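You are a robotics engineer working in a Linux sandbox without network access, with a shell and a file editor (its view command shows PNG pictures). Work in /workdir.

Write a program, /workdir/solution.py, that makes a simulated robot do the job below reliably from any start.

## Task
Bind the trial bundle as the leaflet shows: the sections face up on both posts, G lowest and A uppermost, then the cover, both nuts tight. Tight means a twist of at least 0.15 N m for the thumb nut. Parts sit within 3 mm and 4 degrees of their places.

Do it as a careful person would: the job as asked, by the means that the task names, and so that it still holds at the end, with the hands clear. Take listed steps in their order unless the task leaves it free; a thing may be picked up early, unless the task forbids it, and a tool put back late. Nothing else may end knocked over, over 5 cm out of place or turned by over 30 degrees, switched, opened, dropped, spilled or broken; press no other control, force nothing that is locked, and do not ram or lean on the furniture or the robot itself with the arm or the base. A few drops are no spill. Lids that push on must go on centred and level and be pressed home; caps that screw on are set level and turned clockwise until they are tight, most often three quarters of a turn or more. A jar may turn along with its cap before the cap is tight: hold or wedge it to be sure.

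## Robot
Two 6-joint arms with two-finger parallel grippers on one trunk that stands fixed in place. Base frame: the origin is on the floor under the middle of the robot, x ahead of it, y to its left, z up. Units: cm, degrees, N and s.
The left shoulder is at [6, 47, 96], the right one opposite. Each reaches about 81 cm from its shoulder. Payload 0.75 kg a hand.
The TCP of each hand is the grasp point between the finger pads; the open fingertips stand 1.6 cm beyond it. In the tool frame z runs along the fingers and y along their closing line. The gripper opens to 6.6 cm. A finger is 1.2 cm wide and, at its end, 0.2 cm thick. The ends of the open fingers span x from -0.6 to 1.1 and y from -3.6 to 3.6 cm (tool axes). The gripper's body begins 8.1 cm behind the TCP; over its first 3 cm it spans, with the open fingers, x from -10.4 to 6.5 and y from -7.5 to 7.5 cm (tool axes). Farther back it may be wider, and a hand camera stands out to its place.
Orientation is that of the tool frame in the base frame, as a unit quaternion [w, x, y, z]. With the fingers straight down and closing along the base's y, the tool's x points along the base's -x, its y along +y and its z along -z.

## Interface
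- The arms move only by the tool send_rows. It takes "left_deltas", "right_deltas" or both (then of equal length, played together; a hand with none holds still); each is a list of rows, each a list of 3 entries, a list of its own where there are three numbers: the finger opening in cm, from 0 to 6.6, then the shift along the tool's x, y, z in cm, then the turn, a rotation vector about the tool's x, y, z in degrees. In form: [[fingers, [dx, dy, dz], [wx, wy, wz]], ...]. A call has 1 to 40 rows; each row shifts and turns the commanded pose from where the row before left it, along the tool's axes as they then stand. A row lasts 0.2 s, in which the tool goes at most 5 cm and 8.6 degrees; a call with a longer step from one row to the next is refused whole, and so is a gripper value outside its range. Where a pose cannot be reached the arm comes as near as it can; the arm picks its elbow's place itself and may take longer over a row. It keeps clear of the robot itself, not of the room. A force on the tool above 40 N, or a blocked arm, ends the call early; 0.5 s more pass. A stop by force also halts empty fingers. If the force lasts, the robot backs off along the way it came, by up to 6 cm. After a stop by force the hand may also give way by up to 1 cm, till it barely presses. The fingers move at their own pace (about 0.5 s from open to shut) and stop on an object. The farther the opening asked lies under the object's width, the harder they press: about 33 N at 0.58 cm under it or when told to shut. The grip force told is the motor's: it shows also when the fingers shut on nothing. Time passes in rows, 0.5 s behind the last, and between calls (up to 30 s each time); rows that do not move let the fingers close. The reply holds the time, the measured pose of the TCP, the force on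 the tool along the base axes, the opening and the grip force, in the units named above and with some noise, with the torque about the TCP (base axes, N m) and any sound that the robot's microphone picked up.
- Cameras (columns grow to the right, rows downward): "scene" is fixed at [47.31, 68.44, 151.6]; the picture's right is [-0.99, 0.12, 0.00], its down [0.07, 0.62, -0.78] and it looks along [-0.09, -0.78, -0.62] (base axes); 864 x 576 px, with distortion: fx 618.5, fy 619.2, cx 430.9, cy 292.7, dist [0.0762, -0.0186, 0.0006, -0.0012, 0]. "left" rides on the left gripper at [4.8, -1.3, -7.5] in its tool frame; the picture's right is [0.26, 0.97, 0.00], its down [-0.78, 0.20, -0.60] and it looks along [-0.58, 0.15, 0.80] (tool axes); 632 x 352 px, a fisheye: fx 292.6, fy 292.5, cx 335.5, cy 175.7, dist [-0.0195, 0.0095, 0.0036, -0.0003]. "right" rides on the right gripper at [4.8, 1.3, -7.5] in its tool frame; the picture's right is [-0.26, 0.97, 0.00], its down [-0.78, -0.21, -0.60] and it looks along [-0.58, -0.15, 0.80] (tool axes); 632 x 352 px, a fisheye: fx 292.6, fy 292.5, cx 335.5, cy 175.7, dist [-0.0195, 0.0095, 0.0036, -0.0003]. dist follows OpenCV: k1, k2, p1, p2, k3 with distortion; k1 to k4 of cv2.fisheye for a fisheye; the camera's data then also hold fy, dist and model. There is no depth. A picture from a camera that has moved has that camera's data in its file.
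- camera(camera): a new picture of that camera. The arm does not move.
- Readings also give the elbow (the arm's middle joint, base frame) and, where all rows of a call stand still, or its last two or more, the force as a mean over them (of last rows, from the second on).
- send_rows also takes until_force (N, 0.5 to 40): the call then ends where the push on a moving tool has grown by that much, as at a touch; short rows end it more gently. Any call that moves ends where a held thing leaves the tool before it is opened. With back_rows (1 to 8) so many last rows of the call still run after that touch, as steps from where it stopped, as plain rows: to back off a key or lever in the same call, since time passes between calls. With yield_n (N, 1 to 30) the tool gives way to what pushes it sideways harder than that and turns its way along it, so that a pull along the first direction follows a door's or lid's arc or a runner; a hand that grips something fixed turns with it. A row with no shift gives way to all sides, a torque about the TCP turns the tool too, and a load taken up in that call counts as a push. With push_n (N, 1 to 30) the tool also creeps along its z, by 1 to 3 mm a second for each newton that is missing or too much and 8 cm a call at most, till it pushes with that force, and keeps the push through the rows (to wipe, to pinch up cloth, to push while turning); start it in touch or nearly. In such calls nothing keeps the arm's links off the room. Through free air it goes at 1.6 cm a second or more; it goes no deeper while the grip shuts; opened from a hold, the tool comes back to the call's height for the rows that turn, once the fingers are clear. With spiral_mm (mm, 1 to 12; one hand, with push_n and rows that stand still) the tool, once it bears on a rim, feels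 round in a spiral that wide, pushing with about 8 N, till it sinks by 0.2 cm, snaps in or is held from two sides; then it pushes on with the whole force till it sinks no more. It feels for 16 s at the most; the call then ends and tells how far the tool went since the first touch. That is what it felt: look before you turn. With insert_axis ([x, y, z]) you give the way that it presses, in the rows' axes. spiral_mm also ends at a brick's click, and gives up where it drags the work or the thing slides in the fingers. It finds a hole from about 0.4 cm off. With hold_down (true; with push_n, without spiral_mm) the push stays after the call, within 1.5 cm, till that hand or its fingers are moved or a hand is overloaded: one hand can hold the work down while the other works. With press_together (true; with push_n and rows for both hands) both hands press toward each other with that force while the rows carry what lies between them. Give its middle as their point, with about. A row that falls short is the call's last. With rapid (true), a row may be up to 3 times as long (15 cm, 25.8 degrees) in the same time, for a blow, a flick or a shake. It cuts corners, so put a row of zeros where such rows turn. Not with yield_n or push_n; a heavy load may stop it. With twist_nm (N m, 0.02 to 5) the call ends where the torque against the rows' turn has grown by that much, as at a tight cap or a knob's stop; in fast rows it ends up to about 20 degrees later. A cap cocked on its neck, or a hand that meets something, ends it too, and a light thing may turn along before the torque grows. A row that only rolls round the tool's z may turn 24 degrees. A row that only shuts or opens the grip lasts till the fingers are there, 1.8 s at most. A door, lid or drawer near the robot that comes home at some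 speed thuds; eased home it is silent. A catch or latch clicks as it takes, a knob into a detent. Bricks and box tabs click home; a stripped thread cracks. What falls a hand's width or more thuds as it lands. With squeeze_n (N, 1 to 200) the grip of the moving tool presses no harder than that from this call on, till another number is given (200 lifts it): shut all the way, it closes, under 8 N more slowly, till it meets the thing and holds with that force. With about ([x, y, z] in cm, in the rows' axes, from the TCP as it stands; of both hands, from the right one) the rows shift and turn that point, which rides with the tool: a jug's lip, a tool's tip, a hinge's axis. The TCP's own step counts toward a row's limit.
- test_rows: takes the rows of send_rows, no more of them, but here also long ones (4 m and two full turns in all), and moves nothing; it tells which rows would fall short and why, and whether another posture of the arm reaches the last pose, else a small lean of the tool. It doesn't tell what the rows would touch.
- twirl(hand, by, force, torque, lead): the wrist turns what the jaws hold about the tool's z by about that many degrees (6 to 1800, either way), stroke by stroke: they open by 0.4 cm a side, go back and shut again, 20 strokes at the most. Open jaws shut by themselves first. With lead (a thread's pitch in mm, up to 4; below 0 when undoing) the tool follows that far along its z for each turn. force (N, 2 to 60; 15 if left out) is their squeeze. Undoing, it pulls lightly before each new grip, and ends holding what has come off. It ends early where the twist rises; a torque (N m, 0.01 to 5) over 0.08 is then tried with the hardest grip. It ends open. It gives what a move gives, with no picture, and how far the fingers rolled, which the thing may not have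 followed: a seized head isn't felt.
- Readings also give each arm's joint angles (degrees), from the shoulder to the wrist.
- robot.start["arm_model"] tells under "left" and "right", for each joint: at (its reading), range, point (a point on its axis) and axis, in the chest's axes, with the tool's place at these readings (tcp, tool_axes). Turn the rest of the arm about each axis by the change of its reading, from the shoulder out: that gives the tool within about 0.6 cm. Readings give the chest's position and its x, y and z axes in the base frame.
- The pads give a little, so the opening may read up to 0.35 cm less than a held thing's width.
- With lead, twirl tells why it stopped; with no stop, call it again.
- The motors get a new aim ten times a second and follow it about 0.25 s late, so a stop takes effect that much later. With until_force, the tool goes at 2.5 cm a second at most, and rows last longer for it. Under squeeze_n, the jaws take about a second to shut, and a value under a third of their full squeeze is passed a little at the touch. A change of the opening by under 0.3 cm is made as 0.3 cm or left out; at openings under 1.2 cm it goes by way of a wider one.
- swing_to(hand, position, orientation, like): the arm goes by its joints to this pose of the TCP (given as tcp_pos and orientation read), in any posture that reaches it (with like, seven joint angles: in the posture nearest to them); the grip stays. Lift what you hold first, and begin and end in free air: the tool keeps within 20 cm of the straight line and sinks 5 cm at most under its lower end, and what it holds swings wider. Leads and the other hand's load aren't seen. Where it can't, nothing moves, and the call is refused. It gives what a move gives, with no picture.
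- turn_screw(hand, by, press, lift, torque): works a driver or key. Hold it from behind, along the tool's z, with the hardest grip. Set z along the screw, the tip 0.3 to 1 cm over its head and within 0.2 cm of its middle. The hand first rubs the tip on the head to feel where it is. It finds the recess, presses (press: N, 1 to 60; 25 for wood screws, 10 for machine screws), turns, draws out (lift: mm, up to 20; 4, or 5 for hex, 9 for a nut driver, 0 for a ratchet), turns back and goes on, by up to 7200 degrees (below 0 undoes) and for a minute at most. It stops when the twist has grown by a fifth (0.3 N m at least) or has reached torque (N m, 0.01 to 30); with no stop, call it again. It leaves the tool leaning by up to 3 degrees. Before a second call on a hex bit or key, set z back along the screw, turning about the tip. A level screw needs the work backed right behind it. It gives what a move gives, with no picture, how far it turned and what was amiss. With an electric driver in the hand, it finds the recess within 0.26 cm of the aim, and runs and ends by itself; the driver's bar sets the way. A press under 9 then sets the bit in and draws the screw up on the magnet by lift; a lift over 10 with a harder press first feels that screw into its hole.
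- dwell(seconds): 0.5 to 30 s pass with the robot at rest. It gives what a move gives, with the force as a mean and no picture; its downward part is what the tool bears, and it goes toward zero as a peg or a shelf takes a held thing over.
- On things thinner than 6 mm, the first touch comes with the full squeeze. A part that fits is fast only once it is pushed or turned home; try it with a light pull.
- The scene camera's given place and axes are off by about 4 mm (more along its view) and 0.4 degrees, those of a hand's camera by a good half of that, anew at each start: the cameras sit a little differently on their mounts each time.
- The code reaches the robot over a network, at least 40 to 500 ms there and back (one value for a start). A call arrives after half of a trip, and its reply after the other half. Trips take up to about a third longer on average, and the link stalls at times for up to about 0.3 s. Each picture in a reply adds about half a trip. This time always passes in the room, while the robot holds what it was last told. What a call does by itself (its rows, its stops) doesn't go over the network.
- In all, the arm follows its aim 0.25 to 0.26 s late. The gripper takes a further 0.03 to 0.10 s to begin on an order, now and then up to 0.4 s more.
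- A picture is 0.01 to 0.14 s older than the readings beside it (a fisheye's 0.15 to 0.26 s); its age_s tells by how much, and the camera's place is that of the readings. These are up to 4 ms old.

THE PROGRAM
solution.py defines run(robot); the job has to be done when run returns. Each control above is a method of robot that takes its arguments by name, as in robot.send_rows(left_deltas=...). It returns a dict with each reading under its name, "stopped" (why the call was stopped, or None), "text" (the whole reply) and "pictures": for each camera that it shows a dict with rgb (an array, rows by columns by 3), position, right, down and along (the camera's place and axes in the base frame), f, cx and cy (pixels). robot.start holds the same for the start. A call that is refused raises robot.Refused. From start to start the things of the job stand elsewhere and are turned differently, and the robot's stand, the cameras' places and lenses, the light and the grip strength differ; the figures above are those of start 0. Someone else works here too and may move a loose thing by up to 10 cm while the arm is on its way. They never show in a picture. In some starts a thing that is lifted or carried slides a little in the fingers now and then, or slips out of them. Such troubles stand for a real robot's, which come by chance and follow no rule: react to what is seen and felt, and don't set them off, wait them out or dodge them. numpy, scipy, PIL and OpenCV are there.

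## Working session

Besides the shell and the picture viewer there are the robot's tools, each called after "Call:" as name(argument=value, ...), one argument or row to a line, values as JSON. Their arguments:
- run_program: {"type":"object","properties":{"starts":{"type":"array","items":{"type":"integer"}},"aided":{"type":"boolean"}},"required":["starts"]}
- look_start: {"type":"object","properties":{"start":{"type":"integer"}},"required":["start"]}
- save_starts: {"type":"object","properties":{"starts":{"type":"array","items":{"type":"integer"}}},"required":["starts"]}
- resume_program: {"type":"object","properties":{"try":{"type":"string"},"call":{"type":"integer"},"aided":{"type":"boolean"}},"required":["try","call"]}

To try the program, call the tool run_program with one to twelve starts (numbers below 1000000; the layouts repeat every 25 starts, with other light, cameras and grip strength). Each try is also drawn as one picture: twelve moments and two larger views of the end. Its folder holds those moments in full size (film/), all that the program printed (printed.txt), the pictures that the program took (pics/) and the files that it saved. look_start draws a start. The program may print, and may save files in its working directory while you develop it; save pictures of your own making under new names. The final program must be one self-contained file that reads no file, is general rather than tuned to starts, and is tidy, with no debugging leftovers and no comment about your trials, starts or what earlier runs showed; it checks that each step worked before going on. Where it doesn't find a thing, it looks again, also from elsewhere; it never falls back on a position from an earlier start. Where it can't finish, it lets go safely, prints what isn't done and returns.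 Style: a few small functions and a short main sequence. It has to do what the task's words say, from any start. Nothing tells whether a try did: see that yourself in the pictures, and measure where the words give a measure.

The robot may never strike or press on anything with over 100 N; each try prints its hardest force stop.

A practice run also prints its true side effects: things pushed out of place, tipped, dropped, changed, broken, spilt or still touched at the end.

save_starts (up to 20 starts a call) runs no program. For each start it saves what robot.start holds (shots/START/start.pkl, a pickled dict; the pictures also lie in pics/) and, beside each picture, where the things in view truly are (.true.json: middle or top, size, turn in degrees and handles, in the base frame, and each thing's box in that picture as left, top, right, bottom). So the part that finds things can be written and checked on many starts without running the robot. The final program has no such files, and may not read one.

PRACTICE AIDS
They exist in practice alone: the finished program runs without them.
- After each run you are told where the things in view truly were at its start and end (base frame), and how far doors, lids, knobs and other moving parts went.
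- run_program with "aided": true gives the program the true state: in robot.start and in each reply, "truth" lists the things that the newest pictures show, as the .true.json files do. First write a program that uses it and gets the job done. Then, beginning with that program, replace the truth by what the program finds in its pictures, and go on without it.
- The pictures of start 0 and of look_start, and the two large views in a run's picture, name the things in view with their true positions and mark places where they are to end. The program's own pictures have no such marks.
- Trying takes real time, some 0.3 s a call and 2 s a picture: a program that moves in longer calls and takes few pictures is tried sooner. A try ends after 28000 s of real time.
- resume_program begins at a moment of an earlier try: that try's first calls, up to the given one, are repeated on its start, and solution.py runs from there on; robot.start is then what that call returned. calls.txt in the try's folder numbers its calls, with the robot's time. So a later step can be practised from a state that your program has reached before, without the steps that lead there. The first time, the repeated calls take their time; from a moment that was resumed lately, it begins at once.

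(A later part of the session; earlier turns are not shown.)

```bash
cd /workdir; cat src/50_room.py src/60_survey.py
```

```text
# ---------------------------------------------------------------- the room and the ways through it

PARKED = np.array([0, -35, 95, 0, 100, 0.])
UPRIGHT = pose(np.array([-Z, -X, Y]).T)  # a plate standing on its hole edge and facing along y


class Sorter(Body):
    """Four slots in a row along y, which is also the way that the plates face."""

    def __init__(self, frame, plates):
        super().__init__([box((-8, 8), (-10, 10), (0, 5))], frame)
        self.slots = dict(zip(plates, (np.arange(4) - 1.5) * 5.5))
        self.move(np.eye(4))

    def move(self, motion):
        self.pose = motion @ self.pose
        for plate, y in self.slots.items():
            plate.pose = self.pose @ shift(0, y + plate.thickness / 2, 1.4 + plate.back) @ UPRIGHT

    def hull(self):
        ys = list(self.slots.values())
        return Body(self.solids + [box((-11, 11), (min(ys) - .7, max(ys) + .7), (0, 17.7))] if ys else self.solids, self.pose)


class Room:
    """What is known of the things, and the two arms among them."""

    def __init__(self, robot):
        self.robot, self.left, self.right = robot, Arm(robot, "left"), Arm(robot, "right")
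        self.jig, self.posts = wooden_jig(), Round(POSTS, .25, 0, POST_TOP - .17)
        self.plates, self.stack = [Plate(*entry) for entry in STACK], [Plate("back board", "purple", .2, None, False)]
        self.sorters, self.nuts = [], []
        self.table = Body([box((10, 120), (-120, 120), (0, TABLE))])
        self.stand = Body([box((-40, 18), (-90, 90), (0, 83.3))])
        self.unseen = [Body([box((20, 120), (-120, 120), (0, 92))])]

    def put_jig(self, frame):
        self.jig.pose = self.posts.pose = self.stack[0].pose = frame

    @property
    def height(self):
        return sum(plate.thickness for plate in self.stack[1:])

    def other(self, arm):
        return self.left if arm is self.right else self.right

    def surroundings(self, arm):
        """What an arm keeps clear of even while it works: the furniture, the leaflet behind the jig, the other arm."""
        leaflet = Solid(np.r_[grid((4.5, 36), (-32, 32), [-6]), grid((17, 36), (-32, 32), [21])])
        other = self.other(arm)
        return [self.table, self.stand, Body([leaflet], self.jig.pose), *other.bodies(), *filter(None, [other.held])]

    def obstacles(self, arm):
        jig = Body([box((-15.2, 2.5), (-11.8, 11.8), (-6, self.height + 1)), box((-1.2, 1.2), (-5.2, 5.2), (0, POST_TOP))],
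                   self.jig.pose)
        return [*self.surroundings(arm), jig, *(sorter.hull() for sorter in self.sorters), *self.nuts, *self.unseen]

    def screens(self, arm=None):
        """All that may hide something from that arm's camera."""
        bodies = [self.jig, *self.stack[-1:], *self.sorters, *(plate for sorter in self.sorters for plate in sorter.slots)]
        for each in self.left, self.right:
            bodies += [*filter(None, [each.held]), *(each.bodies() if each is not arm else [])]
        return bodies


def gaps(arm, joints, obstacles, width=None):
    """For each posture, how far the arm and its load stay from each obstacle."""
    hand = [solid.points for solid in LINKS[2] + [Solid(finger) for finger in arm.fingers(width or arm.width)]]
    load = [place(arm.in_hand, solid.points) for solid in arm.held.solids] if arm.held else []
    parts = LINKS[0][0].points, LINKS[1][0].points, np.concatenate(hand + load)
    points = np.concatenate([place(*pair) for pair in zip(arm.links(np.reshape(joints, (-1, 6))), parts)], axis=1)
    return distances(points, obstacles)


def distances(points, obstacles):
    """From each set of points to each obstacle."""
    flat = np.r_[points.reshape(-1, 3).T, np.ones((1, points[..., 0].size))].astype(np.float32)
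    return np.stack([np.min([(np.float32(solid.planes @ inv(body.pose)) @ flat).max(0).reshape(points.shape[:-1]).min(-1)
                             for solid in body.solids], axis=0) for body in obstacles], -1)


def route(arm, goal, obstacles, margin):
    """A short path of joints to the goal, searched among random postures. Only near its ends may the margin shrink."""
    ends, random = np.array([arm.joints, goal]), np.random.default_rng(int(9 * margin))
    at_ends = gaps(arm, ends, obstacles)

    def clear(joints):
        away = abs(joints[:, None] - ends).max(-1)[..., None]
        return (gaps(arm, joints, obstacles) > np.minimum(margin, (at_ends - .3 + margin / 40 * away).min(1))).all(-1)

    def passable(a, b):
        return clear(np.linspace(a, b, 3 + int(abs(b - a).max() / 2.5))).all()

    if passable(*ends):
        return ends[1:]
    nearby = shift(*(random.normal([-3, 0, 8], 6, (120, 1, 3)).T)).reshape(-1, 1, 4, 4) @ arm.links(ends)[2]
    anywhere = ends[0] + random.random((250, 1)) * (goal - ends[0]) + random.normal([0, -12, -5, 0, 0, 0], 20, (250, 6))
    nodes = np.r_[arm.solve(nearby).reshape(-1, 6), anywhere]
    nodes = nodes[np.isfinite(arm.strain(nodes))]
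    nodes = np.r_[ends, nodes[clear(nodes)]]
    lengths, checked = 4 + norm((nodes[:, None] - nodes) * [1, 1, 1, .4, .5, .3], axis=-1) ** 1.1, set()
    for _ in range(600):
        before, path = dijkstra(lengths, indices=1, return_predecessors=True)[1], [0]
        while before[path[-1]] >= 0:
            path.append(before[path[-1]])
        if path[-1] != 1:
            break
        for pair in zip(path, path[1:]):
            if pair not in checked and not passable(*nodes[list(pair)]):
                lengths[pair] = lengths[pair[::-1]] = 0
                break
            checked.add(pair)
        else:
            return nodes[path[1:]]
    if margin > 1:
        return route(arm, goal, obstacles, margin / 2)
    raise Unfinished(f"the {arm.hand} arm finds no free way")


def travel(room, arm, goal):
    if not arm.follow(route(arm, goal, room.obstacles(arm), 3), .7 if arm.held else 1.):
        raise Unfinished(f"the {arm.hand} arm was stopped on its way: {arm.reply['stopped']}")


def park(room, arm):
    if abs(arm.joints - PARKED).max() > 10:
        travel(room, arm, PARKED)


def viewpoint(room, arm, bodies, nearest, shun=(), obstacles=(), margin=4., screens=(), steep=-1.):
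    """The posture from which the arm's camera tells most about these bodies, away from those to be shunned."""
    random, count = np.random.default_rng(len(shun)), 30000
    centre = np.mean([place(body.pose, solid.points).mean(0) for body in bodies for solid in body.solids[:2]], axis=0)
    along = unit(random.normal(-.8 * Z, 1, (count, 3)))
    right = unit(np.cross(along, random.normal(size=(count, 3))))
    ranges = np.linspace(nearest, nearest + 24, count)[:, None]
    cameras = pose(np.stack([right, np.cross(along, right), along], -1), centre - along * ranges)
    cameras = cameras @ turn(x=random.uniform(-16, -4, count))
    joints = arm.solve(cameras @ inv(arm.mount))
    keep, blocking = [], [*room.obstacles(arm), *obstacles]
    for part in np.array_split(np.flatnonzero((arm.strain(joints) < 1.1) & (-along[:, 2] > steep)), 12):
        if len(part) and len(keep) < 150:
            keep.extend(part[gaps(arm, joints[part], blocking).min(-1) > margin][:50])
    if not keep:
        raise Unfinished(f"the {arm.hand} camera can't be brought into view")
    view, screens, worth = arm.view(room.robot.start), [*bodies, *screens], []
    for view.pose, posture in zip(cameras[keep], joints[keep]):
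        rows = [leverage(view, *view.marks(body, screens)[::2], body.pose) for body in bodies]
        told = np.mean([np.linalg.slogdet(part.T @ part + np.eye(6))[1] for part in rows])
        near = sum(np.exp(-norm(posture - other) / 40) for other in shun)
        worth.append(told - 12 * near - 2 * arm.strain(posture) - norm(posture - arm.joints) / 100)
    return joints[keep[np.argmax(worth)]]


# ---------------------------------------------------------------- finding the things

def find_jig(room):
    """Find the jig in the fixed camera's picture; the arms' cameras are then calibrated on it."""
    view = View(room.robot.camera(camera="scene")["pictures"]["scene"])
    shown = [room.jig, *room.stack]
    room.put_jig(shift(50, 0, BOARD))
    motions = about(room.jig.pose, spread(22, .8), spread(40, .8), [0], [0], [0], spread(12, 4))
    room.put_jig(search(view, shown, motions, width=.6)[0] @ room.jig.pose)
    met = fit(view, shown, {body: within((1, 1, .001), (.001, .001, 3)) for body in shown}, room.screens())
    room.put_jig(room.jig.pose)
    return matched(met, 60)


def register(room, view, limit, others=()):
    """Find a hand camera's true pose from the jig in its picture, up to so many degrees from where it is believed."""
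    top = room.stack[-1]
    motions = about(view.pose, [0], [0], [-1, 0, 1], *[spread(limit, .7)] * 2, spread(.8 * limit, 2))
    view.pose = inv(search(view, [room.jig, top], motions, others)[0]) @ view.pose
    free = {view: within(1.5, 3), top: within((.05, .05, .02), .2)}
    return matched(fit(view, [room.jig, top, room.posts], free, others, (12, 12, 8, 8, 6, 6, 4, 3, 2)), 80)


def calibrate(room, arm, views):
    """Learn the errors of an arm's readings from pictures of the jig, taken in unlike postures."""
    tried = []
    while len(arm.sightings) < views:
        if len(tried) > views + 3:
            raise Unfinished(f"the {arm.hand} camera doesn't find the jig")
        tried.append(viewpoint(room, arm, [room.jig], 26, tried, margin=3 if arm.sightings else 6))
        travel(room, arm, tried[-1])
        view = arm.look()
        if register(room, view, 4 if len(arm.sightings) > 1 else 10):
            arm.calibrate(view)


def spot_sorter(view, centre, plates):
    """The row of four of these plates, somewhere round a point, that matches the picture best."""
    along, across, best = spread(18, 1.5), spread(24, .5), (0,)
    shifts = shift(*grid(along, across).T)
    toward = view.pose[:3, 3] - centre
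    for yaw in np.degrees(np.arctan2(-toward[0], toward[1])) + spread(75, 5):
        frame, scores = shift(*centre) @ turn(z=yaw), []
        neighbour = Body([box((-20, 20), (.1, .2), (0, 11))], frame)
        for plate in plates:
            plate.pose = frame @ shift(0, plate.thickness / 2, 1.4 + plate.back) @ UPRIGHT
            scores.append(contrast(view, plate, frame @ shifts @ inv(frame) @ plate.pose, [plate, neighbour], .8, 24))
        scores = np.reshape(scores, (len(plates), len(along), len(across)))
        rows = np.stack([scores[..., 11 * slot:len(across) - 33 + 11 * slot] for slot in range(4)])
        total = rows.max(1).clip(0).sum(0)
        i, j = np.unravel_index(total.argmax(), total.shape)
        if total[i, j] > best[0]:
            best = total[i, j], frame @ shift(along[i], across[j] + 8.25), rows[..., i, j]
    return Sorter(best[1], [plates[k] for k in linear_sum_assignment(-best[2])[1]]) if best[0] else None


def fit_sorter(view, sorter, limit):
    """Bring a sorter and its plates to where the picture shows them, up to so many cm from where they were."""
    plates, believed = list(sorter.slots), view.pose
    for reach, step in [(limit, .15 + limit / 14), (.9, .3)] if limit > 1 else []:
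        motions = about(sorter.pose, spread(reach, 2 * step), spread(reach, step), [0], [0], [0], spread(3 * reach, 5 * step))
        sorter.move(search(view, plates, motions, [sorter], step + .1)[0])
    for plate in plates:
        view.adapt(plate, [sorter, *plates])
    doubt = within(.4, .7, place(inv(view.pose), sorter.pose[:3, 3] + 12 * Z))
    met = fit(view, plates, {view: doubt}, [sorter])
    if matched(met, 30):
        sorter.move(believed @ inv(view.pose))
    return met


def facing(room, sorter):
    """The arm whose camera can be brought in front of a sorter, with the other one out of its way."""
    arm = room.left if sorter.pose[1, 1] > 0 else room.right
    park(room, room.other(arm))
    arm.grip(6.6)
    return arm


def find_sorters(room):
    """Look on either side of the jig till every plate has been found in a sorter."""
    missing, tried = list(room.plates), []
    for x, y in (-6, 27), (-6, -27), (-12, 32), (-12, -32), (4, 30), (4, -30), (-6, 42), (-6, -42):
        centre = place(room.jig.pose, [x, y, TABLE - BOARD])
        if not missing or any(norm(sorter.pose[:3, 3] - centre) < 25 for sorter in room.sorters):
            continue
        sorter, reach = Sorter(shift(*centre) @ turn(z=180 * (y > 0)), missing[:4]), 42
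        arm = facing(room, sorter)
        for attempt in range(2):
            tried.append(viewpoint(room, arm, list(sorter.slots), reach, tried[-1:]))
            travel(room, arm, tried[-1])
            view = arm.look()
            sorter, reach = spot_sorter(view, sorter.pose[:3, 3], missing) or sorter, 34
            if all(matched(met, 25) for met in fit_sorter(view, sorter, 2)):
                room.sorters.append(sorter)
                missing = [plate for plate in missing if plate not in sorter.slots]
                break
    if missing:
        raise Unfinished("not found: " + ", ".join(plate.name for plate in missing))
    room.unseen = []


def survey(room):
    for arm in room.left, room.right:
        arm.resume()
        arm.glide(shift(z=max(0, 108 - arm.tool[2, 3])) @ arm.tool, 1)
    room.put_jig(shift(50, -15, BOARD))
    for arm in room.right, room.left:
        park(room, arm)
    if not any(find_jig(room) for _ in range(3)):
        raise Unfinished("the jig is not in sight")
    calibrate(room, room.left, 3)
    park(room, room.left)
    calibrate(room, room.right, 3)
    find_sorters(room)
```

```bash
cd /workdir; cat src/70_plates.py; cat dev/rig.py dev/sol_main.py dev/build.sh; cat solution.py
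```

```text
# ---------------------------------------------------------------- the sections and the cover

FLAT = pose(np.array([Y, Z, X]).T)  # the tool on a plate: fingers toward the holes, pads on its faces
LET_GO = 2.  # the fingers open this much wider than a plate to leave it
APPROACH = shift(z=[[0], [-2], [-4.5]])
HOVER = shift(-6.5, 0, 4)  # over a standing plate and before its face, which the hand's camera then sees


def on_posts(room, plate, height):
    """A plate's pose with its holes on the posts' axes, so far over their tips. The holes' end dips as it goes down."""
    middle, pitch = shift(z=plate.thickness / 2), np.clip(4 - 4.5 * height, 3, 4 + 2.6 / plate.thickness)
    return room.jig.pose @ shift(z=POST_TOP + height) @ middle @ turn(y=pitch) @ middle


def way_out(room, plate, tools):
    """For each grasp: two poses by which the opened fingers, as a ramp, let the tab edge down and leave it."""
    slope = tools[:, 1, 2] / tools[:, 0, 2]
    rim = shift(plate.front, tools[:, 1, 3] - slope * (tools[:, 0, 3] - plate.front), room.height + 2)
    ramp = turn(z=np.degrees(np.arctan(slope))) @ turn(y=40) @ shift(.3, 0, (plate.thickness + LET_GO) / 2)
    return room.jig.pose @ rim @ ramp @ FLAT @ turn(z=180 * (tools[:, 2, 1] < 0)) @ shift(z=[[0], [-6]])


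def grasps(room, plate):
    """Poses of the tool on the plate's tab edge, and for each what it costs the right arm to lay the plate by it."""
    offset, slant, flip = (cases := grid(spread(9, 1.5), spread(60, 10), (0, 180)))[abs(cases @ [4, 1, 0]) <= 50].T
    tools = shift(plate.front + 1.3, offset, -plate.thickness / 2) @ turn(z=slant) @ FLAT @ turn(z=flip)
    poses = np.r_[[on_posts(room, plate, height) @ tools for height in (3, -1.2)], way_out(room, plate, tools)]
    joints = room.right.solve(poses)
    clear = gaps(room.right, joints, [room.table, room.stand, *(sorter.hull() for sorter in room.sorters)], 2.7)
    clear = clear.min(-1).reshape(len(poses), -1).min(0)
    costs = 3 * room.right.strain(joints).max(0) + abs(offset) / 3 + abs(slant) / 40 + (2.5 - clear).clip(0)
    return tools, np.where(clear > .7, costs, np.inf)


def extractions(room, arm, plate, tools):
    """For each grasp: the plate's pose once that arm has drawn it out of its sorter, and what that costs."""
    slide, swing = grid(spread(15, 3), spread(30, 10)).T
    ends = plate.pose @ shift(-17.5 - 11 * abs(np.sin(np.radians(swing))), slide) @ turn(z=swing)
    costs = arm.strain(arm.solve(ends[:, None] @ tools)) + (abs(slide) / 10 + abs(swing) / 15)[:, None]
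    joints = arm.solve(plate.pose @ np.array([[np.eye(4)], [shift(-5.5)], [HOVER]]) @ tools)
    others = [other for sorter in room.sorters for other in (sorter, *sorter.slots) if other is not plate]
    clear = gaps(arm, joints[0], [room.table, room.stand, *others], 3.4).min(-1) > .4
    return ends[costs.argmin(0)], np.where(clear, costs.min(0) + arm.strain(joints).max(0), np.inf)


def hands_apart(arm, tool, tools):
    """How far a hand at each of these poses, or on its way there, stays from one that holds at the given pose."""
    first = Body(LINKS[2] + [Solid(finger) for finger in arm.fingers(3)], tool)
    second = np.concatenate([solid.points for solid in LINKS[2] + [Solid(finger) for finger in arm.fingers(4)]])
    return distances(place(tools @ APPROACH, second), [first])[..., 0].min(0)


def plan_pick(room, plate):
    """Which arm takes the plate out, by which grasp and to where. The right one lays it, after a handover if need be."""
    tools, laying = grasps(room, plate)
    ends, costs = extractions(room, room.right, plate, tools)
    if np.min(costs + laying) < np.min(laying) + 3:
        best = np.argmin(costs + laying)
        return room.right, tools[best], ends[best]
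    ends, costs = extractions(room, room.left, plate, tools)
    for i in np.flatnonzero(np.isfinite(costs)):
        apart = hands_apart(room.left, tools[i], tools[np.isfinite(laying)]) > 2
        costs[i] += abs(tools[i, 1, 3]) / 6 + laying[np.isfinite(laying)][apart].min(initial=np.inf)
    if np.isinf(costs.min()):
        raise Unfinished(f"no arm can bring {plate.name} to the posts")
    return room.left, tools[costs.argmin()], ends[costs.argmin()]


def refind(room, sorter):
    """Look at a sorter from the front, wherever it has gone."""
    tried, arm = [], facing(room, sorter)
    for _ in range(3):
        tried.append(viewpoint(room, arm, list(sorter.slots), 42, tried, margin=8))
        travel(room, arm, tried[-1])
        if matched(fit_sorter(arm.look(), sorter, 11), 50):
            return
    raise Unfinished("a sorter is no longer in sight")


def clasp(arm, plate):
    """Shut the fingers on a plate; tell whether they hold one of its thickness."""
    arm.grip(0)
    if -.25 < arm.width - plate.thickness < .15 and arm.width > .03:
        arm.held, arm.in_hand = plate, inv(arm.tool) @ plate.pose
    return arm.held is plate


def take_out(room, plate):
    """Draw a plate out of its sorter; give the arm that holds it."""
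    sorter = next(sorter for sorter in room.sorters if plate in sorter.slots)
    for attempt in range(4):
        arm, tool, end = plan_pick(room, plate)
        end, before = inv(plate.pose) @ end, plate.pose
        park(room, room.other(arm))
        arm.grip(6.6)
        travel(room, arm, arm.solve(plate.pose @ HOVER @ tool))
        met = fit_sorter(arm.look(), sorter, 1)
        print("hover", plate.name, arm.hand, met.ravel(), twist(inv(before) @ plate.pose))
        if matched(met, 30) or (attempt and met[:, 1].sum() < 60):
            arm.grip(3.4)
            arm.glide(plate.pose @ shift(-5.5) @ tool)
            arm.glide(plate.pose @ tool)
            arm.settle(plate.pose @ tool, .15)
            if clasp(arm, plate):
                break
            arm.grip(3.4)
            arm.glide(shift(z=6) @ arm.tool)
        refind(room, sorter)
    else:
        raise Unfinished(f"{plate.name} can't be taken")
    del sorter.slots[plate]
    start = plate.pose
    arm.glide(start @ shift(-5.5) @ tool, .35, False)
    arm.glide(start @ end @ tool, .5)
    return arm


def see_held(view, arm, others, limit):
    """Find in a picture how a plate lies between the pads, up to so many cm from what is believed."""
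    plate, tool = arm.held, arm.tool
    pads = place(inv(arm.in_hand), .5 * Z)
    plate.pose = tool @ arm.in_hand @ shift(z=pads[2] + plate.thickness / 2)
    view.adapt(plate, others)
    if limit > 1:
        motions = about(plate.pose @ shift(*pads), *[spread(limit, .5)] * 2, [0], [0], spread(8, 4), spread(5 * limit, 2.5))
        plate.pose = search(view, [plate], motions, others)[0] @ plate.pose
    met = fit(view, [plate], {plate: within((1, 1, .12), (2, 4, 4), pads)}, others)
    print("held", plate.name, met[0], twist(inv(tool @ arm.in_hand) @ plate.pose))
    if matched(met, 50):
        arm.in_hand = inv(tool) @ plate.pose
    plate.pose = tool @ arm.in_hand
    return matched(met, 50)


def taking_grasps(room, plate):
    """The few best grasps that the left hand leaves free for the right one, and their costs."""
    tools, costs = grasps(room, plate)
    costs[hands_apart(room.left, inv(room.left.in_hand), tools) < 1.3] = np.inf
    best = np.argsort(costs)[:8]
    return tools[best], costs[best]


def meeting(room, plate):
    """A posture of the left arm that offers its plate where the right one can take it."""
    left, right, random = room.left, room.right, np.random.default_rng(0)
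    tools, costs = taking_grasps(room, plate)
    x, y, z, yaw, swing, lean = random.uniform([22, -22, 104, -180, -50, -20], [48, 22, 120, 180, 50, 20], (8000, 6)).T
    poses = shift(x, y, z) @ turn(z=yaw) @ UPRIGHT @ turn(z=swing) @ turn(y=lean) @ shift(-plate.front)
    giving, which = left.solve(poses @ inv(left.in_hand)), random.integers(4, size=len(poses))
    taking = right.solve(poses @ tools[which] @ APPROACH)
    costs = (costs[which] + 2 * left.strain(giving) + right.strain(taking).sum(0) + abs(lean) / 60
             + norm(giving - left.joints, axis=1) / 200 + abs(taking[0, :, 3]) / 300)
    for i in np.argsort(costs)[:min(200, np.isfinite(costs).sum())]:
        giver = [Body(solids, frame) for solids, frame in zip(LINKS, left.links(giving[i]))]
        if gaps(left, giving[i], room.obstacles(left)).min() > 2 and gaps(right, taking[:, i], giver, 4).min() > 1.3:
            return giving[i]
    raise Unfinished(f"no place to hand {plate.name} over")


def hand_over(room, plate):
    left, right, tried = room.left, room.right, []
    travel(room, left, meeting(room, plate))
    right.grip(6.6)
    for _ in range(3):
        tried.append(viewpoint(room, right, [plate], 24, tried, screens=left.bodies()))
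        travel(room, right, tried[-1])
        if see_held(right.look(), left, left.bodies(), 3):
            break
    else:
        raise Unfinished(f"{plate.name} is not in the left hand")
    tools, costs = taking_grasps(room, plate)
    joints = right.solve(plate.pose @ tools @ APPROACH)
    clear = gaps(right, joints, left.bodies(), 4).reshape(len(joints), len(tools), -1).min((0, 2)) > .8
    costs = np.where(clear, costs + 2 * right.strain(joints).max(0), np.inf)
    if np.isinf(costs.min()):
        raise Unfinished(f"the right hand can't get at {plate.name}")
    tool = plate.pose @ tools[costs.argmin()]
    right.grip(4)
    travel(room, right, joints[-1, costs.argmin()])
    right.glide(tool)
    right.settle(tool, .15)
    if not clasp(right, plate):
        raise Unfinished(f"the right hand missed {plate.name}")
    left.held = None
    left.grip(3)
    left.glide(left.tool @ shift(z=-7))
    left.grip(6.6)
    park(room, left)


def watch_posts(room, plate):
    """Bring the left camera to where it sees the jig and a plate over the posts; give its picture, registered."""
    left, right, tried = room.left, room.right, []
    ghost = copy(plate)
    ghost.pose = on_posts(room, plate, 1)
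    hand = [Body(solids, frame) for solids, frame in zip(LINKS, right.links(right.solve(ghost.pose @ inv(right.in_hand))))]
    waiting = [*right.bodies(), plate]
    left.grip(6.6)
    for _ in range(3):
        tried.append(viewpoint(room, left, [ghost, room.posts, room.stack[-1]], 16, tried, [ghost, *hand], 4, hand + waiting, .6))
        travel(room, left, tried[-1])
        view = left.look()
        if register(room, view, 3, waiting):
            left.calibrate(view)
            return view
    raise Unfinished("the left camera doesn't find the jig")


def look_again(arm, first):
    """A new picture from a camera that hasn't been moved since the first one was registered."""
    view = arm.look()
    view.pose = first.pose @ inv(arm.camera(first.read, arm.errors)) @ view.pose
    return view


def thread(room, plate):
    """Guide the plate's holes onto the posts by sight, lower it and leave it there."""
    arm = room.right
    travel(room, arm, arm.solve(shift(-4, -6) @ on_posts(room, plate, 16) @ inv(arm.in_hand)))
    first = watch_posts(room, plate)

    def holes(limit):
        if not see_held(look_again(room.left, first), arm, arm.bodies(), limit):
            raise Unfinished(f"{plate.name} is not in the right hand")
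        found = place(inv(room.jig.pose) @ plate.pose, POSTS - plate.thickness * Z) - POSTS - POST_TOP * Z
        print("holes", found.ravel())
        return found

    def tool_at(height, x=0., y=0.):
        return shift(x, y) @ on_posts(room, plate, height) @ inv(arm.in_hand)

    travel(room, arm, arm.solve(tool_at(2, -1.5)))
    holes(3)
    for attempt in range(6):
        for _ in range(3):
            arm.glide(tool_at(.6), .25)
            arm.settle(tool_at(.6), .07, arm.in_hand[:3, 3])
            if norm(holes(1)[:, :2], axis=1).max() < .14:
                break
        sweep = min(.1 * attempt, .3)
        path = [tool_at(.3 - i / 20, sweep * np.cos(i * np.pi / 4), sweep * np.sin(i * np.pi / 4)) for i in range(17)]
        arm.follow(arm.solve(np.array([*path, tool_at(-1.2)])), .06, False)
        height = holes(1)[:, 2]
        if height.max() < -.55:
            break
        sight = first.pose[:3, 3] - place(room.jig.pose, POST_TOP * Z)
        first.pose = shift(*-sight * height.max().clip(-.2, .4) / sight[2]) @ first.pose
    else:
        raise Unfinished(f"{plate.name} doesn't go onto the posts")
    arm.held = None
    arm.grip(plate.thickness + LET_GO)
    for tool in way_out(room, plate, inv(arm.in_hand)[None])[:, 0]:
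        arm.glide(tool, .4, False)
        look_again(room.left, first)
    plate.pose = rest = room.jig.pose @ shift(z=room.height + plate.thickness)
    met = fit(look_again(room.left, first), [plate], {plate: within((.3, .3, .5), 2)}, arm.bodies())
    print("lies", met[0], twist(inv(rest) @ plate.pose))
    room.stack.append(plate)


def lay(room, plate):
    if take_out(room, plate) is room.left:
        hand_over(room, plate)
    thread(room, plate)


"""dev harness: checkpoints, timing, view log"""
from d2 import *
import time, os, traceback, gzip, copy as _copy
ROOM=[None]
class Spy:
    """counts calls so that checkpoints can be resumed"""
    def __init__(s,robot): s._r=robot; s.n=0; s.start=robot.start; s.Refused=robot.Refused; s.truth=robot.start.get('truth')
    def __getattr__(s,k):
        f=getattr(s._r,k)
        def g(**kw):
            s.n+=1; r=f(**kw)
            if r.get('truth'): s.truth=r['truth']
            if r.get('stopped'): print('  STOP',s.n,k,r['stopped'])
            with open('replies.txt','a') as o: o.write(f'#{s.n} {sys._getframe(1).f_code.co_name}<{sys._getframe(2).f_code.co_name}<{sys._getframe(3).f_code.co_name} {k} {({a:(len(b) if "deltas" in a else b) for a,b in kw.items()})}\n{r.get("text")}\n')
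            return r
        return g
def bare(room,f):
    r=room.robot; keep=[(a,a.reply) for a in(room.left,room.right)]
    room.robot=room.left.robot=room.right.robot=None
    for a,rep in keep: a.reply={k:v for k,v in rep.items() if k!='pictures'}
    try: f(r)
    finally: room.robot=room.left.robot=room.right.robot=r
def save(room,tag):
    bare(room,lambda r:pickle.dump((room,r.n,r.start),open(f'ck_{tag}.pkl','wb')))
    print(f'== {tag} at call {room.robot.n} cpu {time.process_time():.0f}')
def begin(robot):
    ROOM[0]=Room(Spy(robot)); return ROOM[0]
def load(robot,path):
    room,n,start=pickle.load(open('/workdir/'+path,'rb')); r=Spy(robot); r.n=n; r.start=start; room.robot=room.left.robot=room.right.robot=r; ROOM[0]=room; return room
_look=core.Arm.look
def look(arm):
    v=_look(arm); room=ROOM[0]
    bare(room,lambda r:pickle.dump((room,arm.hand,v.lens,v.fingers,v.pose,v.read,r.truth),open(f'look{r.n:03d}.pkl','wb')))
    return v
core.Arm.look=look
def relook(path):
    room,hand,lens,fingers,p,read,truth=pickle.load(open('/workdir/'+path,'rb')); v=View(lens,fingers); v.pose,v.read=p,read
    return room,getattr(room,hand),v,truth
_fit=core.fit
def logged(view,shown,free,others=(),*a):
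    met=_fit(view,shown,free,others,*a); views=[view]
    if ROOM[0]: cv2.imwrite(f'fit{ROOM[0].robot.n:03d}_{sys._getframe(1).f_code.co_name}.jpg',overlay(views[0],shown,others,scale=1.5 if views[0].fingers else 1),[cv2.IMWRITE_JPEG_QUALITY,88])
    return met
core.fit=logged
NAMES=dict(zip(['costs','exhibits','letters','reports','statements','orders','pleadings','front'],[e[0] for e in STACK]))
def true_of(name):
    T=ROOM[0].robot.truth if ROOM[0] else None
    for t in T or []:
        n=t['name'].split()[0]
        if NAMES.get(n,n)==name: return t
def true_holes(plate):
    t,b=true_of(plate.name),true_of('back')
    if not(t and b): return ''
    a=np.radians(t['yaw']+90); L=(6.2 if plate.name=='cover' else 6.9); k=np.radians(t['tilt'])
    d=np.array(t['centre'])+L*np.array([np.cos(a)*np.cos(k),np.sin(a),-np.sin(k)])-b['centre']-[6.2,0,2.7+plate.thickness/2]
    return f"true {d} yaw {t['yaw']+90:.0f} tilt {t['tilt']}"
QUIET=[]
def _print(*a,**k):
    if a[0]=='held' and abs(a[3][:3]).max()<.5 and abs(a[3][3:]).max()<2.5 and a[2][0]>.7*a[2][1]: return
    if a[0] in('holes','lies'):
        p=[p for p in ROOM[0].plates if p not in ROOM[0].stack][0]; a=(*a,true_holes(p))
    print(ROOM[0].robot.n if ROOM[0] else '',*a)
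core.print=_print
import sys; sys.path.insert(0,'/workdir/dev')
from rig import *
def run(robot):
    room=begin(robot)
    try:
        survey(room); save(room,'survey')
        for plate in room.plates[:3]:
            lay(room,plate); save(room,plate.name[-1])
    except Exception: traceback.print_exc(file=sys.stdout)
#!/bin/bash
cd /workdir && cat src/[0-9]*.py > dev/core.py
import sys; sys.path.insert(0,'/workdir/dev')
from rig import *
def run(robot):
    room=load(robot,'runs/016_start2/ck_over.pkl'); arm=room.right; nut=arm.held
    def show(tag):
        arm.look(); r=arm.reply
        print(tag,[(t['centre'],t['yaw'],t['tilt'],t['foot_top_z']) for t in room.robot.truth if t['name'].startswith('thumb') and t['centre'][0]>50],nut.pose[:3,3]-seat[:3,3],'F',r['right_wrist_force'],'T',r['right_torque'][2],'w',arm.width)
    try:
        seat=room.jig.pose@shift(0,-4,POST_TOP)
        arm.in_hand=inv(arm.tool)@shift(0,-.15)@nut.pose
        ax=pose(nut.pose[:3,:3]); yaw=np.degrees(np.arctan2(ax[1,0],ax[0,0]))
        at=lambda h,a=0: shift(*seat[:3,3])@shift(z=h)@turn(z=yaw+a)@inv(arm.in_hand)
        arm.glide(at(.5,60),.3); arm.settle(at(.5,60),.05); show('hover')
        for h in 0,-.4,-.8:
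            arm.glide(at(h,60),.08,False); show(f'h{h}')
        save(room,'seated')
        for a in 15,-30,-75,-120:
            arm.glide(at(-.8,a),.6,False); show(f'a{a}')
        arm.grip(3.2); show('open')
        for k in range(3):
            r=room.robot.twirl(hand='right',by=360,force=12,torque=.2,lead=1); arm.take_in(r); print([l for l in r['text'].split('\n') if not l.startswith(('left','right','chest'))]); show('twirl')
    except Exception: traceback.print_exc(file=sys.stdout)
```

```bash
cd /workdir; cat runs/017_start2/printed.txt | cut -c1-400; cat runs/017_start2/calls.txt | tail -25; tail -30 runs/017_start2/replies.txt | cut -c1-700; cat dev/d2.py dev/dry.py dev/t3.py dev/layouts.py dev/mont.py
```

```text
hover [([59.4, -24.4, 86.1], -4.0, 1, [85.4, 86.8])] [-0.19 -0.36 -0.06] F [-3.2, -1.2, -2.4] T -0.03 w 2.2
h0 [([59.5, -24.3, 86.1], -4.0, 0, [85.4, 86.7])] [-0.06 -0.25 -0.08] F [18.1, 5.9, 1.9] T 0.0 w 2.2
h-0.4 [([59.6, -24.2, 86.0], 14.0, 12, [85.1, 87.0])] [-0.05 -0.12 -0.4 ] F [-6.9, -3.7, -0.3] T 0.0 w 2.08
h-0.8 [([59.6, -24.2, 85.8], 14.0, 12, [84.8, 86.7])] [-0.06 -0.08 -0.65] F [-13.2, -4.6, 0.1] T 0.01 w 2.08
== seated at call 470 cpu 1
a15 [([59.6, -24.1, 85.4], -33.0, 0, [84.8, 86.1])] [ 0.02 -0.04 -0.97] F [6.2, 3.0, 3.0] T 0.06 w 2.08
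a-30 [([59.7, -24.1, 85.7], -77.0, 1, [85.0, 86.3])] [ 0.01 -0.07 -0.69] F [5.6, 2.9, -3.3] T 0.07 w 2.08
a-75 [([59.7, -24.1, 85.4], -122.0, 0, [84.8, 86.1])] [-0.08 -0.05 -0.93] F [0.2, 0.5, -6.5] T -0.01 w 2.08
a-120 [([59.7, -24.1, 85.4], -167.0, 0, [84.8, 86.1])] [-0.06 -0.03 -0.95] F [3.8, 1.3, 0.2] T 0.05 w 2.08
open [([59.7, -24.1, 85.4], -167.0, 0, [84.8, 86.1])] [-0.08 -0.   -0.93] F [9.4, 4.3, 0.0] T -0.04 w 3.18
  STOP 486 twirl the arm has no room for the strokes
['clock: 840.4', 'fingers rolled: 33.0', 'strokes: 4', 'stopped: the arm has no room for the strokes']
twirl [([59.7, -24.1, 85.4], 163.0, 0, [84.7, 86.1])] [-0.2  -0.04 -1.34] F [-8.2, -1.1, -0.6] T 0.05 w 2.18
  STOP 489 twirl the arm has no room for the strokes
['clock: 863.9', 'fingers rolled: 3.0', 'strokes: 3', 'stopped: the arm has no room for the strokes']
twirl [([59.7, -24.1, 85.4], 163.0, 0, [84.7, 86.1])] [-0.19 -0.01 -1.32] F [-2.9, -0.8, 0.1] T -0.01 w 2.18
  STOP 492 twirl the arm has no room for the strokes
['clock: 891.5', 'fingers rolled: 14.0', 'strokes: 3', 'stopped: the arm has no room for the strokes']
twirl [([59.6, -24.1, 85.4], 158.0, 0, [84.7, 86.0])] [-0.25  0.05 -1.29] F [-2.2, -1.1, 3.2] T -0.03 w 2.18
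470 788.0 s camera
471 791.1 s send_rows
472 792.1 s dwell
473 792.2 s camera
474 795.4 s send_rows
475 796.5 s dwell
476 796.5 s camera
477 799.6 s send_rows
478 800.6 s dwell
479 800.7 s camera
480 803.7 s send_rows
481 804.8 s dwell
482 804.8 s camera
483 806.0 s send_rows
484 807.1 s dwell
485 807.2 s camera
486 840.4 s twirl
487 841.4 s dwell
488 841.5 s camera
489 863.9 s twirl
490 865.0 s dwell
491 865.0 s camera
492 891.5 s twirl
493 892.5 s dwell
494 892.6 s camera
right_elbow: [31.5, -37.19, 109.72]
chest position: [0.0, -0.01, 96.0]
chest axes: [[1.0, 0.0, -0.0001], [0.0, 1.0, 0.0], [0.0001, 0.0, 1.0]]
fingers rolled: 14.0
strokes: 3
stopped: the arm has no room for the strokes
#493 look<look<show dwell {'seconds': 0.5}
clock: 892.5
left_tcp_pos: [49.68, -4.18, 89.97]
left_orientation: [0.416, 0.662, 0.608, -0.136]
left_wrist_force: [-7.0, 6.3, 2.7]
left_mean force: [-7.05, 6.2, 1.43]
left_torque: [-0.01, -0.06, 0.06]
left_gripper_width: 6.58
left_grasp_force: 0.1
left_joint angles: [44.8, 42.7, 0.0, 70.2, 44.6, 23.4, -84.7]
left_elbow: [23.6, 29.61, 114.0]
right_tcp_pos: [59.22, -24.38, 86.19]
right_orientation: [-0.056, 0.975, 0.213, 0.011]
right_wrist_force: [-2.2, -1.1, 3.2]
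right_mean force: [4.29, 1.31, 4.55]
right_torque: [-0.12, -0.28, -0.03]
right_gripper_width: 2.18
right_grasp_force: 21.2
right_joint angles: [20.9, 51.8, 0.0, 45.5, 6.3, 80.5, 175.3]
right_elbow: [31.5, -37.29, 109.91]
chest position: [-0.01, -0.01, 96.0]
chest axes: [[1.0, 0.0, 0.0001], [0.0, 1.0, 0.0], [-0.0001, 0.0, 1.0]]
#494 look<look<show camera {'camera': 'right'}
taken
import sys; sys.path.insert(0,'/workdir/dev')
from core import *
import core, pickle, glob
from cam import loadpic
from mont import mont
np.set_printoptions(precision=2,suppress=True,linewidth=200)
def overlay(view,shown,others=(),scale=2,reach=2,crop=None,wire=(),gamma=1):
    im=cv2.resize(view.lens['rgb'][:,:,::-1],None,fx=scale,fy=scale,interpolation=cv2.INTER_CUBIC)
    if gamma!=1: im=(255*(im/255)**gamma).astype(np.uint8)
    for b in shown:
        pts,n,miss,w=crossings(view,b,[*shown,*others],reach)
        if not len(pts): continue
        px=view.project(pts)
        for p,nn,m,ww in zip(px,n,miss,w):
            c=(0,255,0) if ww>0 and abs(m)<1.2 else (0,0,255)
            cv2.circle(im,tuple(np.round(((p+.5)*scale-.5)*16).astype(int)),14,c,-1,cv2.LINE_AA,4)
    for b in wire:
        for s in b.solids:
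            px=(view.project(place(b.pose,s.points))+.5)*scale-.5
            cv2.polylines(im,[cv2.convexHull(px.astype(np.int32))],True,(255,255,0),1)
    if crop is not None:
        c=((view.project(np.array([crop[0]]))[0])*scale).astype(int); h=crop[1]
        im=cv2.copyMakeBorder(im,h,h,h,h,0); c=np.clip(c,0,np.array(im.shape[1::-1])-2*h); im=im[c[1]:c[1]+2*h,c[0]:c[0]+2*h]
    return im
class Fake:
    def __init__(s,n): s.start=pickle.load(open(f'/workdir/shots/{n}/start.pkl','rb'))
"""kinematic dry run with ideal perception: finds planning failures"""
import os; os.environ['OMP_NUM_THREADS']=os.environ['OPENBLAS_NUM_THREADS']='1'
from t3 import *
import traceback
LOG=[]
def follow(arm,path,pace=1.,free=True):
    path=np.atleast_2d(path); st=arm.strain(path)
    if not np.isfinite(st).all(): LOG.append(f'LIMIT {arm.hand} {sys._getframe(1).f_code.co_name}<{sys._getframe(2).f_code.co_name}:{sys._getframe(2).f_lineno} {path[np.argmax(st)].round()}')
    full=np.vstack([arm.joints,path]); STAT[0]+=abs(np.diff(full,axis=0)).max(1).sum()
    if sys._getframe(1).f_code.co_name=='glide' and abs(np.diff(full,axis=0)).max()>12: LOG.append(f'JUMP {arm.hand} {sys._getframe(2).f_code.co_name}:{sys._getframe(2).f_lineno}')
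    arm.told=arm.links(path[-1])[2]
    if arm.held: arm.held.pose=arm.tool@arm.in_hand
    return True
STAT=[0]
def grip(arm,o,squeeze=200): arm.opening=o; arm.width=o or .3
def clasp(arm,plate): arm.width=plate.thickness; arm.opening=0; arm.held,arm.in_hand=plate,inv(arm.tool)@plate.pose; return True
def look(arm):
    v=arm.view(arm.robot.start); v.pose=arm.tool@arm.mount; v.read=arm.joints; v.scatter=np.eye(6); return v
core.Arm.follow=follow; core.Arm.grip=grip; core.Arm.look=look; core.Arm.resume=lambda a:None; core.Arm.calibrate=lambda a,v:a.sightings.append(0)
core.clasp=clasp; core.register=lambda *a:True; core.see_held=lambda *a:True
core.fit=lambda view,shown,*a,**k:np.full((len(shown),2),99)
core.fit_sorter=lambda v,s,l:np.full((len(s.slots),2),99)
core.print=lambda *a,**k:None
_route=core.route
def route(arm,goal,obs,margin):
    if margin<3: LOG.append(f"margin {margin} "+"<".join(f.name for f in traceback.extract_stack()[::-1][2:6]))
    return _route(arm,goal,obs,margin)
core.route=route
_w=core.watch_posts
def w(room,p):
    v=_w(room,p); e=place(inv(room.jig.pose),v.pose[:3,3])-5.25*Z
    if p.name[-1] in "GCr": LOG.append(f"{e.round()} {norm(e):.0f}")
    return v
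core.watch_posts=w
def dry(s,what):
    room=setup(s); true=room.sorters; frames={x:x.pose for x in true}; jig=room.jig.pose; room.sorters=[]; room.unseen=Room(room.robot).unseen; nuts,room.nuts=room.nuts,[]
    for a in(room.left,room.right): a.take_in(room.robot.start)
    def fj(r): r.put_jig(jig); return True
    core.find_jig=fj
    def spot(v,c,pl):
        x=min(true,key=lambda x:norm(x.pose[:3,3]-c)); x.move(np.eye(4)); return x
    core.spot_sorter=spot
    LOG.clear(); STAT[0]=0; t=time.time(); at='survey'
    try:
        core.survey(room)
        for p in room.plates: at=p.name; core.lay(room,p)
    except Unfinished as e: LOG.append(f'!! {at}: {e} '+'<'.join(f.name for f in traceback.extract_tb(e.__traceback__)[::-1][:4]))
    print(s,f'{time.time()-t:.0f}s travel {STAT[0]:.0f}',*LOG,sep=' | ',flush=True)
if __name__=='__main__':
    for s in eval(sys.argv[1]): dry(s,0)
from d2 import *
from layouts import layout
import time
def setup(s):
    r=Fake(s); room=Room(r); L=layout(s); room.put_jig(shift(L['jig'][0]+6.2,L['jig'][1],BOARD)); room.unseen=[]
    by={('V' if p.name=='cover' else p.name[-1]):p for p in room.plates}
    for ks in('EAGC','VDBF'):
        c=np.mean([L['plates'][k] for k in ks],0); room.sorters.append(Sorter(shift(c[0],c[1],74)@turn(z=L['plates'][ks[0]][2]),[by[k] for k in ks]))
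    for n in L['nuts']:
        b=Round(np.zeros((1,3)),NUT_RADIUS,0,NUT_HEIGHT); b.pose=shift(*n,TABLE); room.nuts.append(b)
    for a in(room.left,room.right): a.told=a.links(np.array([0,-35,95,0,100,0.]))[2]
    return room
def sa(plate,tool): return f"({tool[1,3]:.1f},{np.degrees(np.arctan2(tool[1,2],tool[0,2])):.0f}{'f' if tool[2,1]<0 else ''})"
if __name__=='__main__':
  for s in range(25):
    room=setup(s); out=[]; t=time.time()
    for p in room.plates:
        so=[x for x in room.sorters if p in x.slots][0]
        try:
            arm,tool,end=plan_pick(room,p); o=arm.hand[0]+sa(p,tool); del so.slots[p]
            if arm is room.left:
                arm.held=p; arm.in_hand=inv(tool); arm.told=end@tool; p.pose=end; q=meeting(room,p); tools,costs=taking_grasps(room,p); tool=tools[costs.argmin()]; o+=sa(p,tool); arm.held=None; arm.told=arm.links(np.array([0,-35,95,0,100,0.]))[2]
        except Unfinished as e: o='!!'+str(e); so.slots.pop(p,0); room.left.held=None
        out.append(o); room.stack.append(p)
    print(s,round(time.time()-t),' '.join(out))
import sys; sys.path.insert(0,'/workdir/dev')
import os; os.chdir('/workdir')
from truths import load
JIG={0:(53.5,-10),11:(53.5,-20),13:(48.5,-10),20:(38.5,-15),22:(43.5,-20),23:(48.5,-15)}
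LET={'costs':'G','exhibits':'F','letters':'E','reports':'D','statements':'C','orders':'B','pleadings':'A','front':'V'}
def layout(s):
    T=load(s); d={'nuts':[],'plates':{}}
    for t in T:
        n=t['name'].split()[0]
        if n in LET: d['plates'][LET[n]]=(t['centre'][0],t['centre'][1],t['yaw'])
        if n=='back': d['jig']=tuple(t['centre'][:2])
        if n=='thumb': d['nuts'].append(tuple(t['centre'][:2]))
        if n=='leaflet': d['leaflet']=(t['centre'],t['yaw'],t['size'],t['tilt'])
    if 'jig' not in d: d['jig']=JIG[s%25]
    if s==0: d['nuts']=layout(25)['nuts']
    return d
import sys, cv2, numpy as np
def mont(files,out,cols=2,scale=1.0,rot=False,label=True):
    ims=[]
    for f in files:
        im=cv2.imread(f) if isinstance(f,str) else f
        if rot: im=im[::-1,::-1].copy()
        if scale!=1: im=cv2.resize(im,None,fx=scale,fy=scale,interpolation=cv2.INTER_CUBIC if scale>1 else cv2.INTER_AREA)
        if isinstance(f,str) and label: cv2.putText(im,f.split('/')[-1],(5,18),0,0.55,(0,255,255),1)
        ims.append(im)
    H=max(i.shape[0] for i in ims); W=max(i.shape[1] for i in ims)
    ims=[cv2.copyMakeBorder(i,0,H-i.shape[0],0,W-i.shape[1],0) for i in ims]
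    while len(ims)%cols: ims.append(np.zeros_like(ims[0]))
    cv2.imwrite(out,np.vstack([np.hstack(ims[i:i+cols]) for i in range(0,len(ims),cols)]))
if __name__=='__main__':
    mont(sys.argv[5:],sys.argv[1],int(sys.argv[2]),float(sys.argv[3]),sys.argv[4]=='1')
```

View /workdir/start0/pics/000_scene.png

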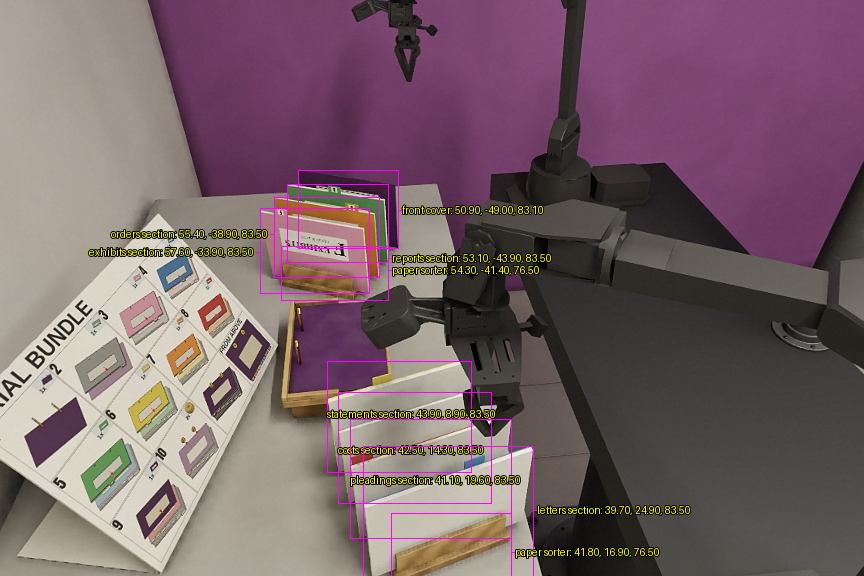

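```bash
cd /workdir; ls runs/016_start2/pics runs/017_start2/pics; cat runs/016_start2/printed.txt | cut -c1-300; python dev/mont.py view/m.png 2 1.2 0 $(ls runs/016_start2/pics/*_right.png | head -4) $(ls runs/017_start2/pics/*_right.png | sed -n '2p;10p')
```

```text
runs/016_start2/pics:
475_left.json
475_left.png
482_right.json
482_right.png
486_right.json
486_right.png
491_right.json
491_right.png
494_right.json
494_right.png
497_right.json
497_right.png
500_right.json
500_right.png
503_left.json
503_left.png

runs/017_start2/pics:
505_left.json
505_left.png
512_right.json
512_right.png
515_right.json
515_right.png
518_right.json
518_right.png
521_right.json
521_right.png
524_right.json
524_right.png
527_right.json
527_right.png
530_right.json
530_right.png
533_right.json
533_right.png
536_right.json
536_right.png
540_right.json
540_right.png
543_right.json
543_right.png
547_right.json
547_right.png
[[  1.     0.01   0.    59.38]
 [ -0.01   1.    -0.   -19.26]
 [ -0.     0.     1.    80.2 ]
 [  0.     0.     0.     1.  ]]
10.0 -0.9000015 [ 36.4   34.63 101.11   0.05  44.26  26.79]
width 2.2 14.6
[([40.4, -6.1, 74.6], -70.0, 0), ([40.5, -21.1, 80.9], -73.0, 0)]
[22.77 56.3  30.81  0.11 92.68  2.94]
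[([40.4, -6.1, 74.6], -70.0, 0), ([59.7, -24.4, 88.0], -64.0, 0)]
[([40.4, -6.1, 74.6], -70.0, 0), ([59.7, -24.4, 88.0], -64.0, 0)] [ 0.05 -0.25  1.89]
== over at call 454 cpu 3
```

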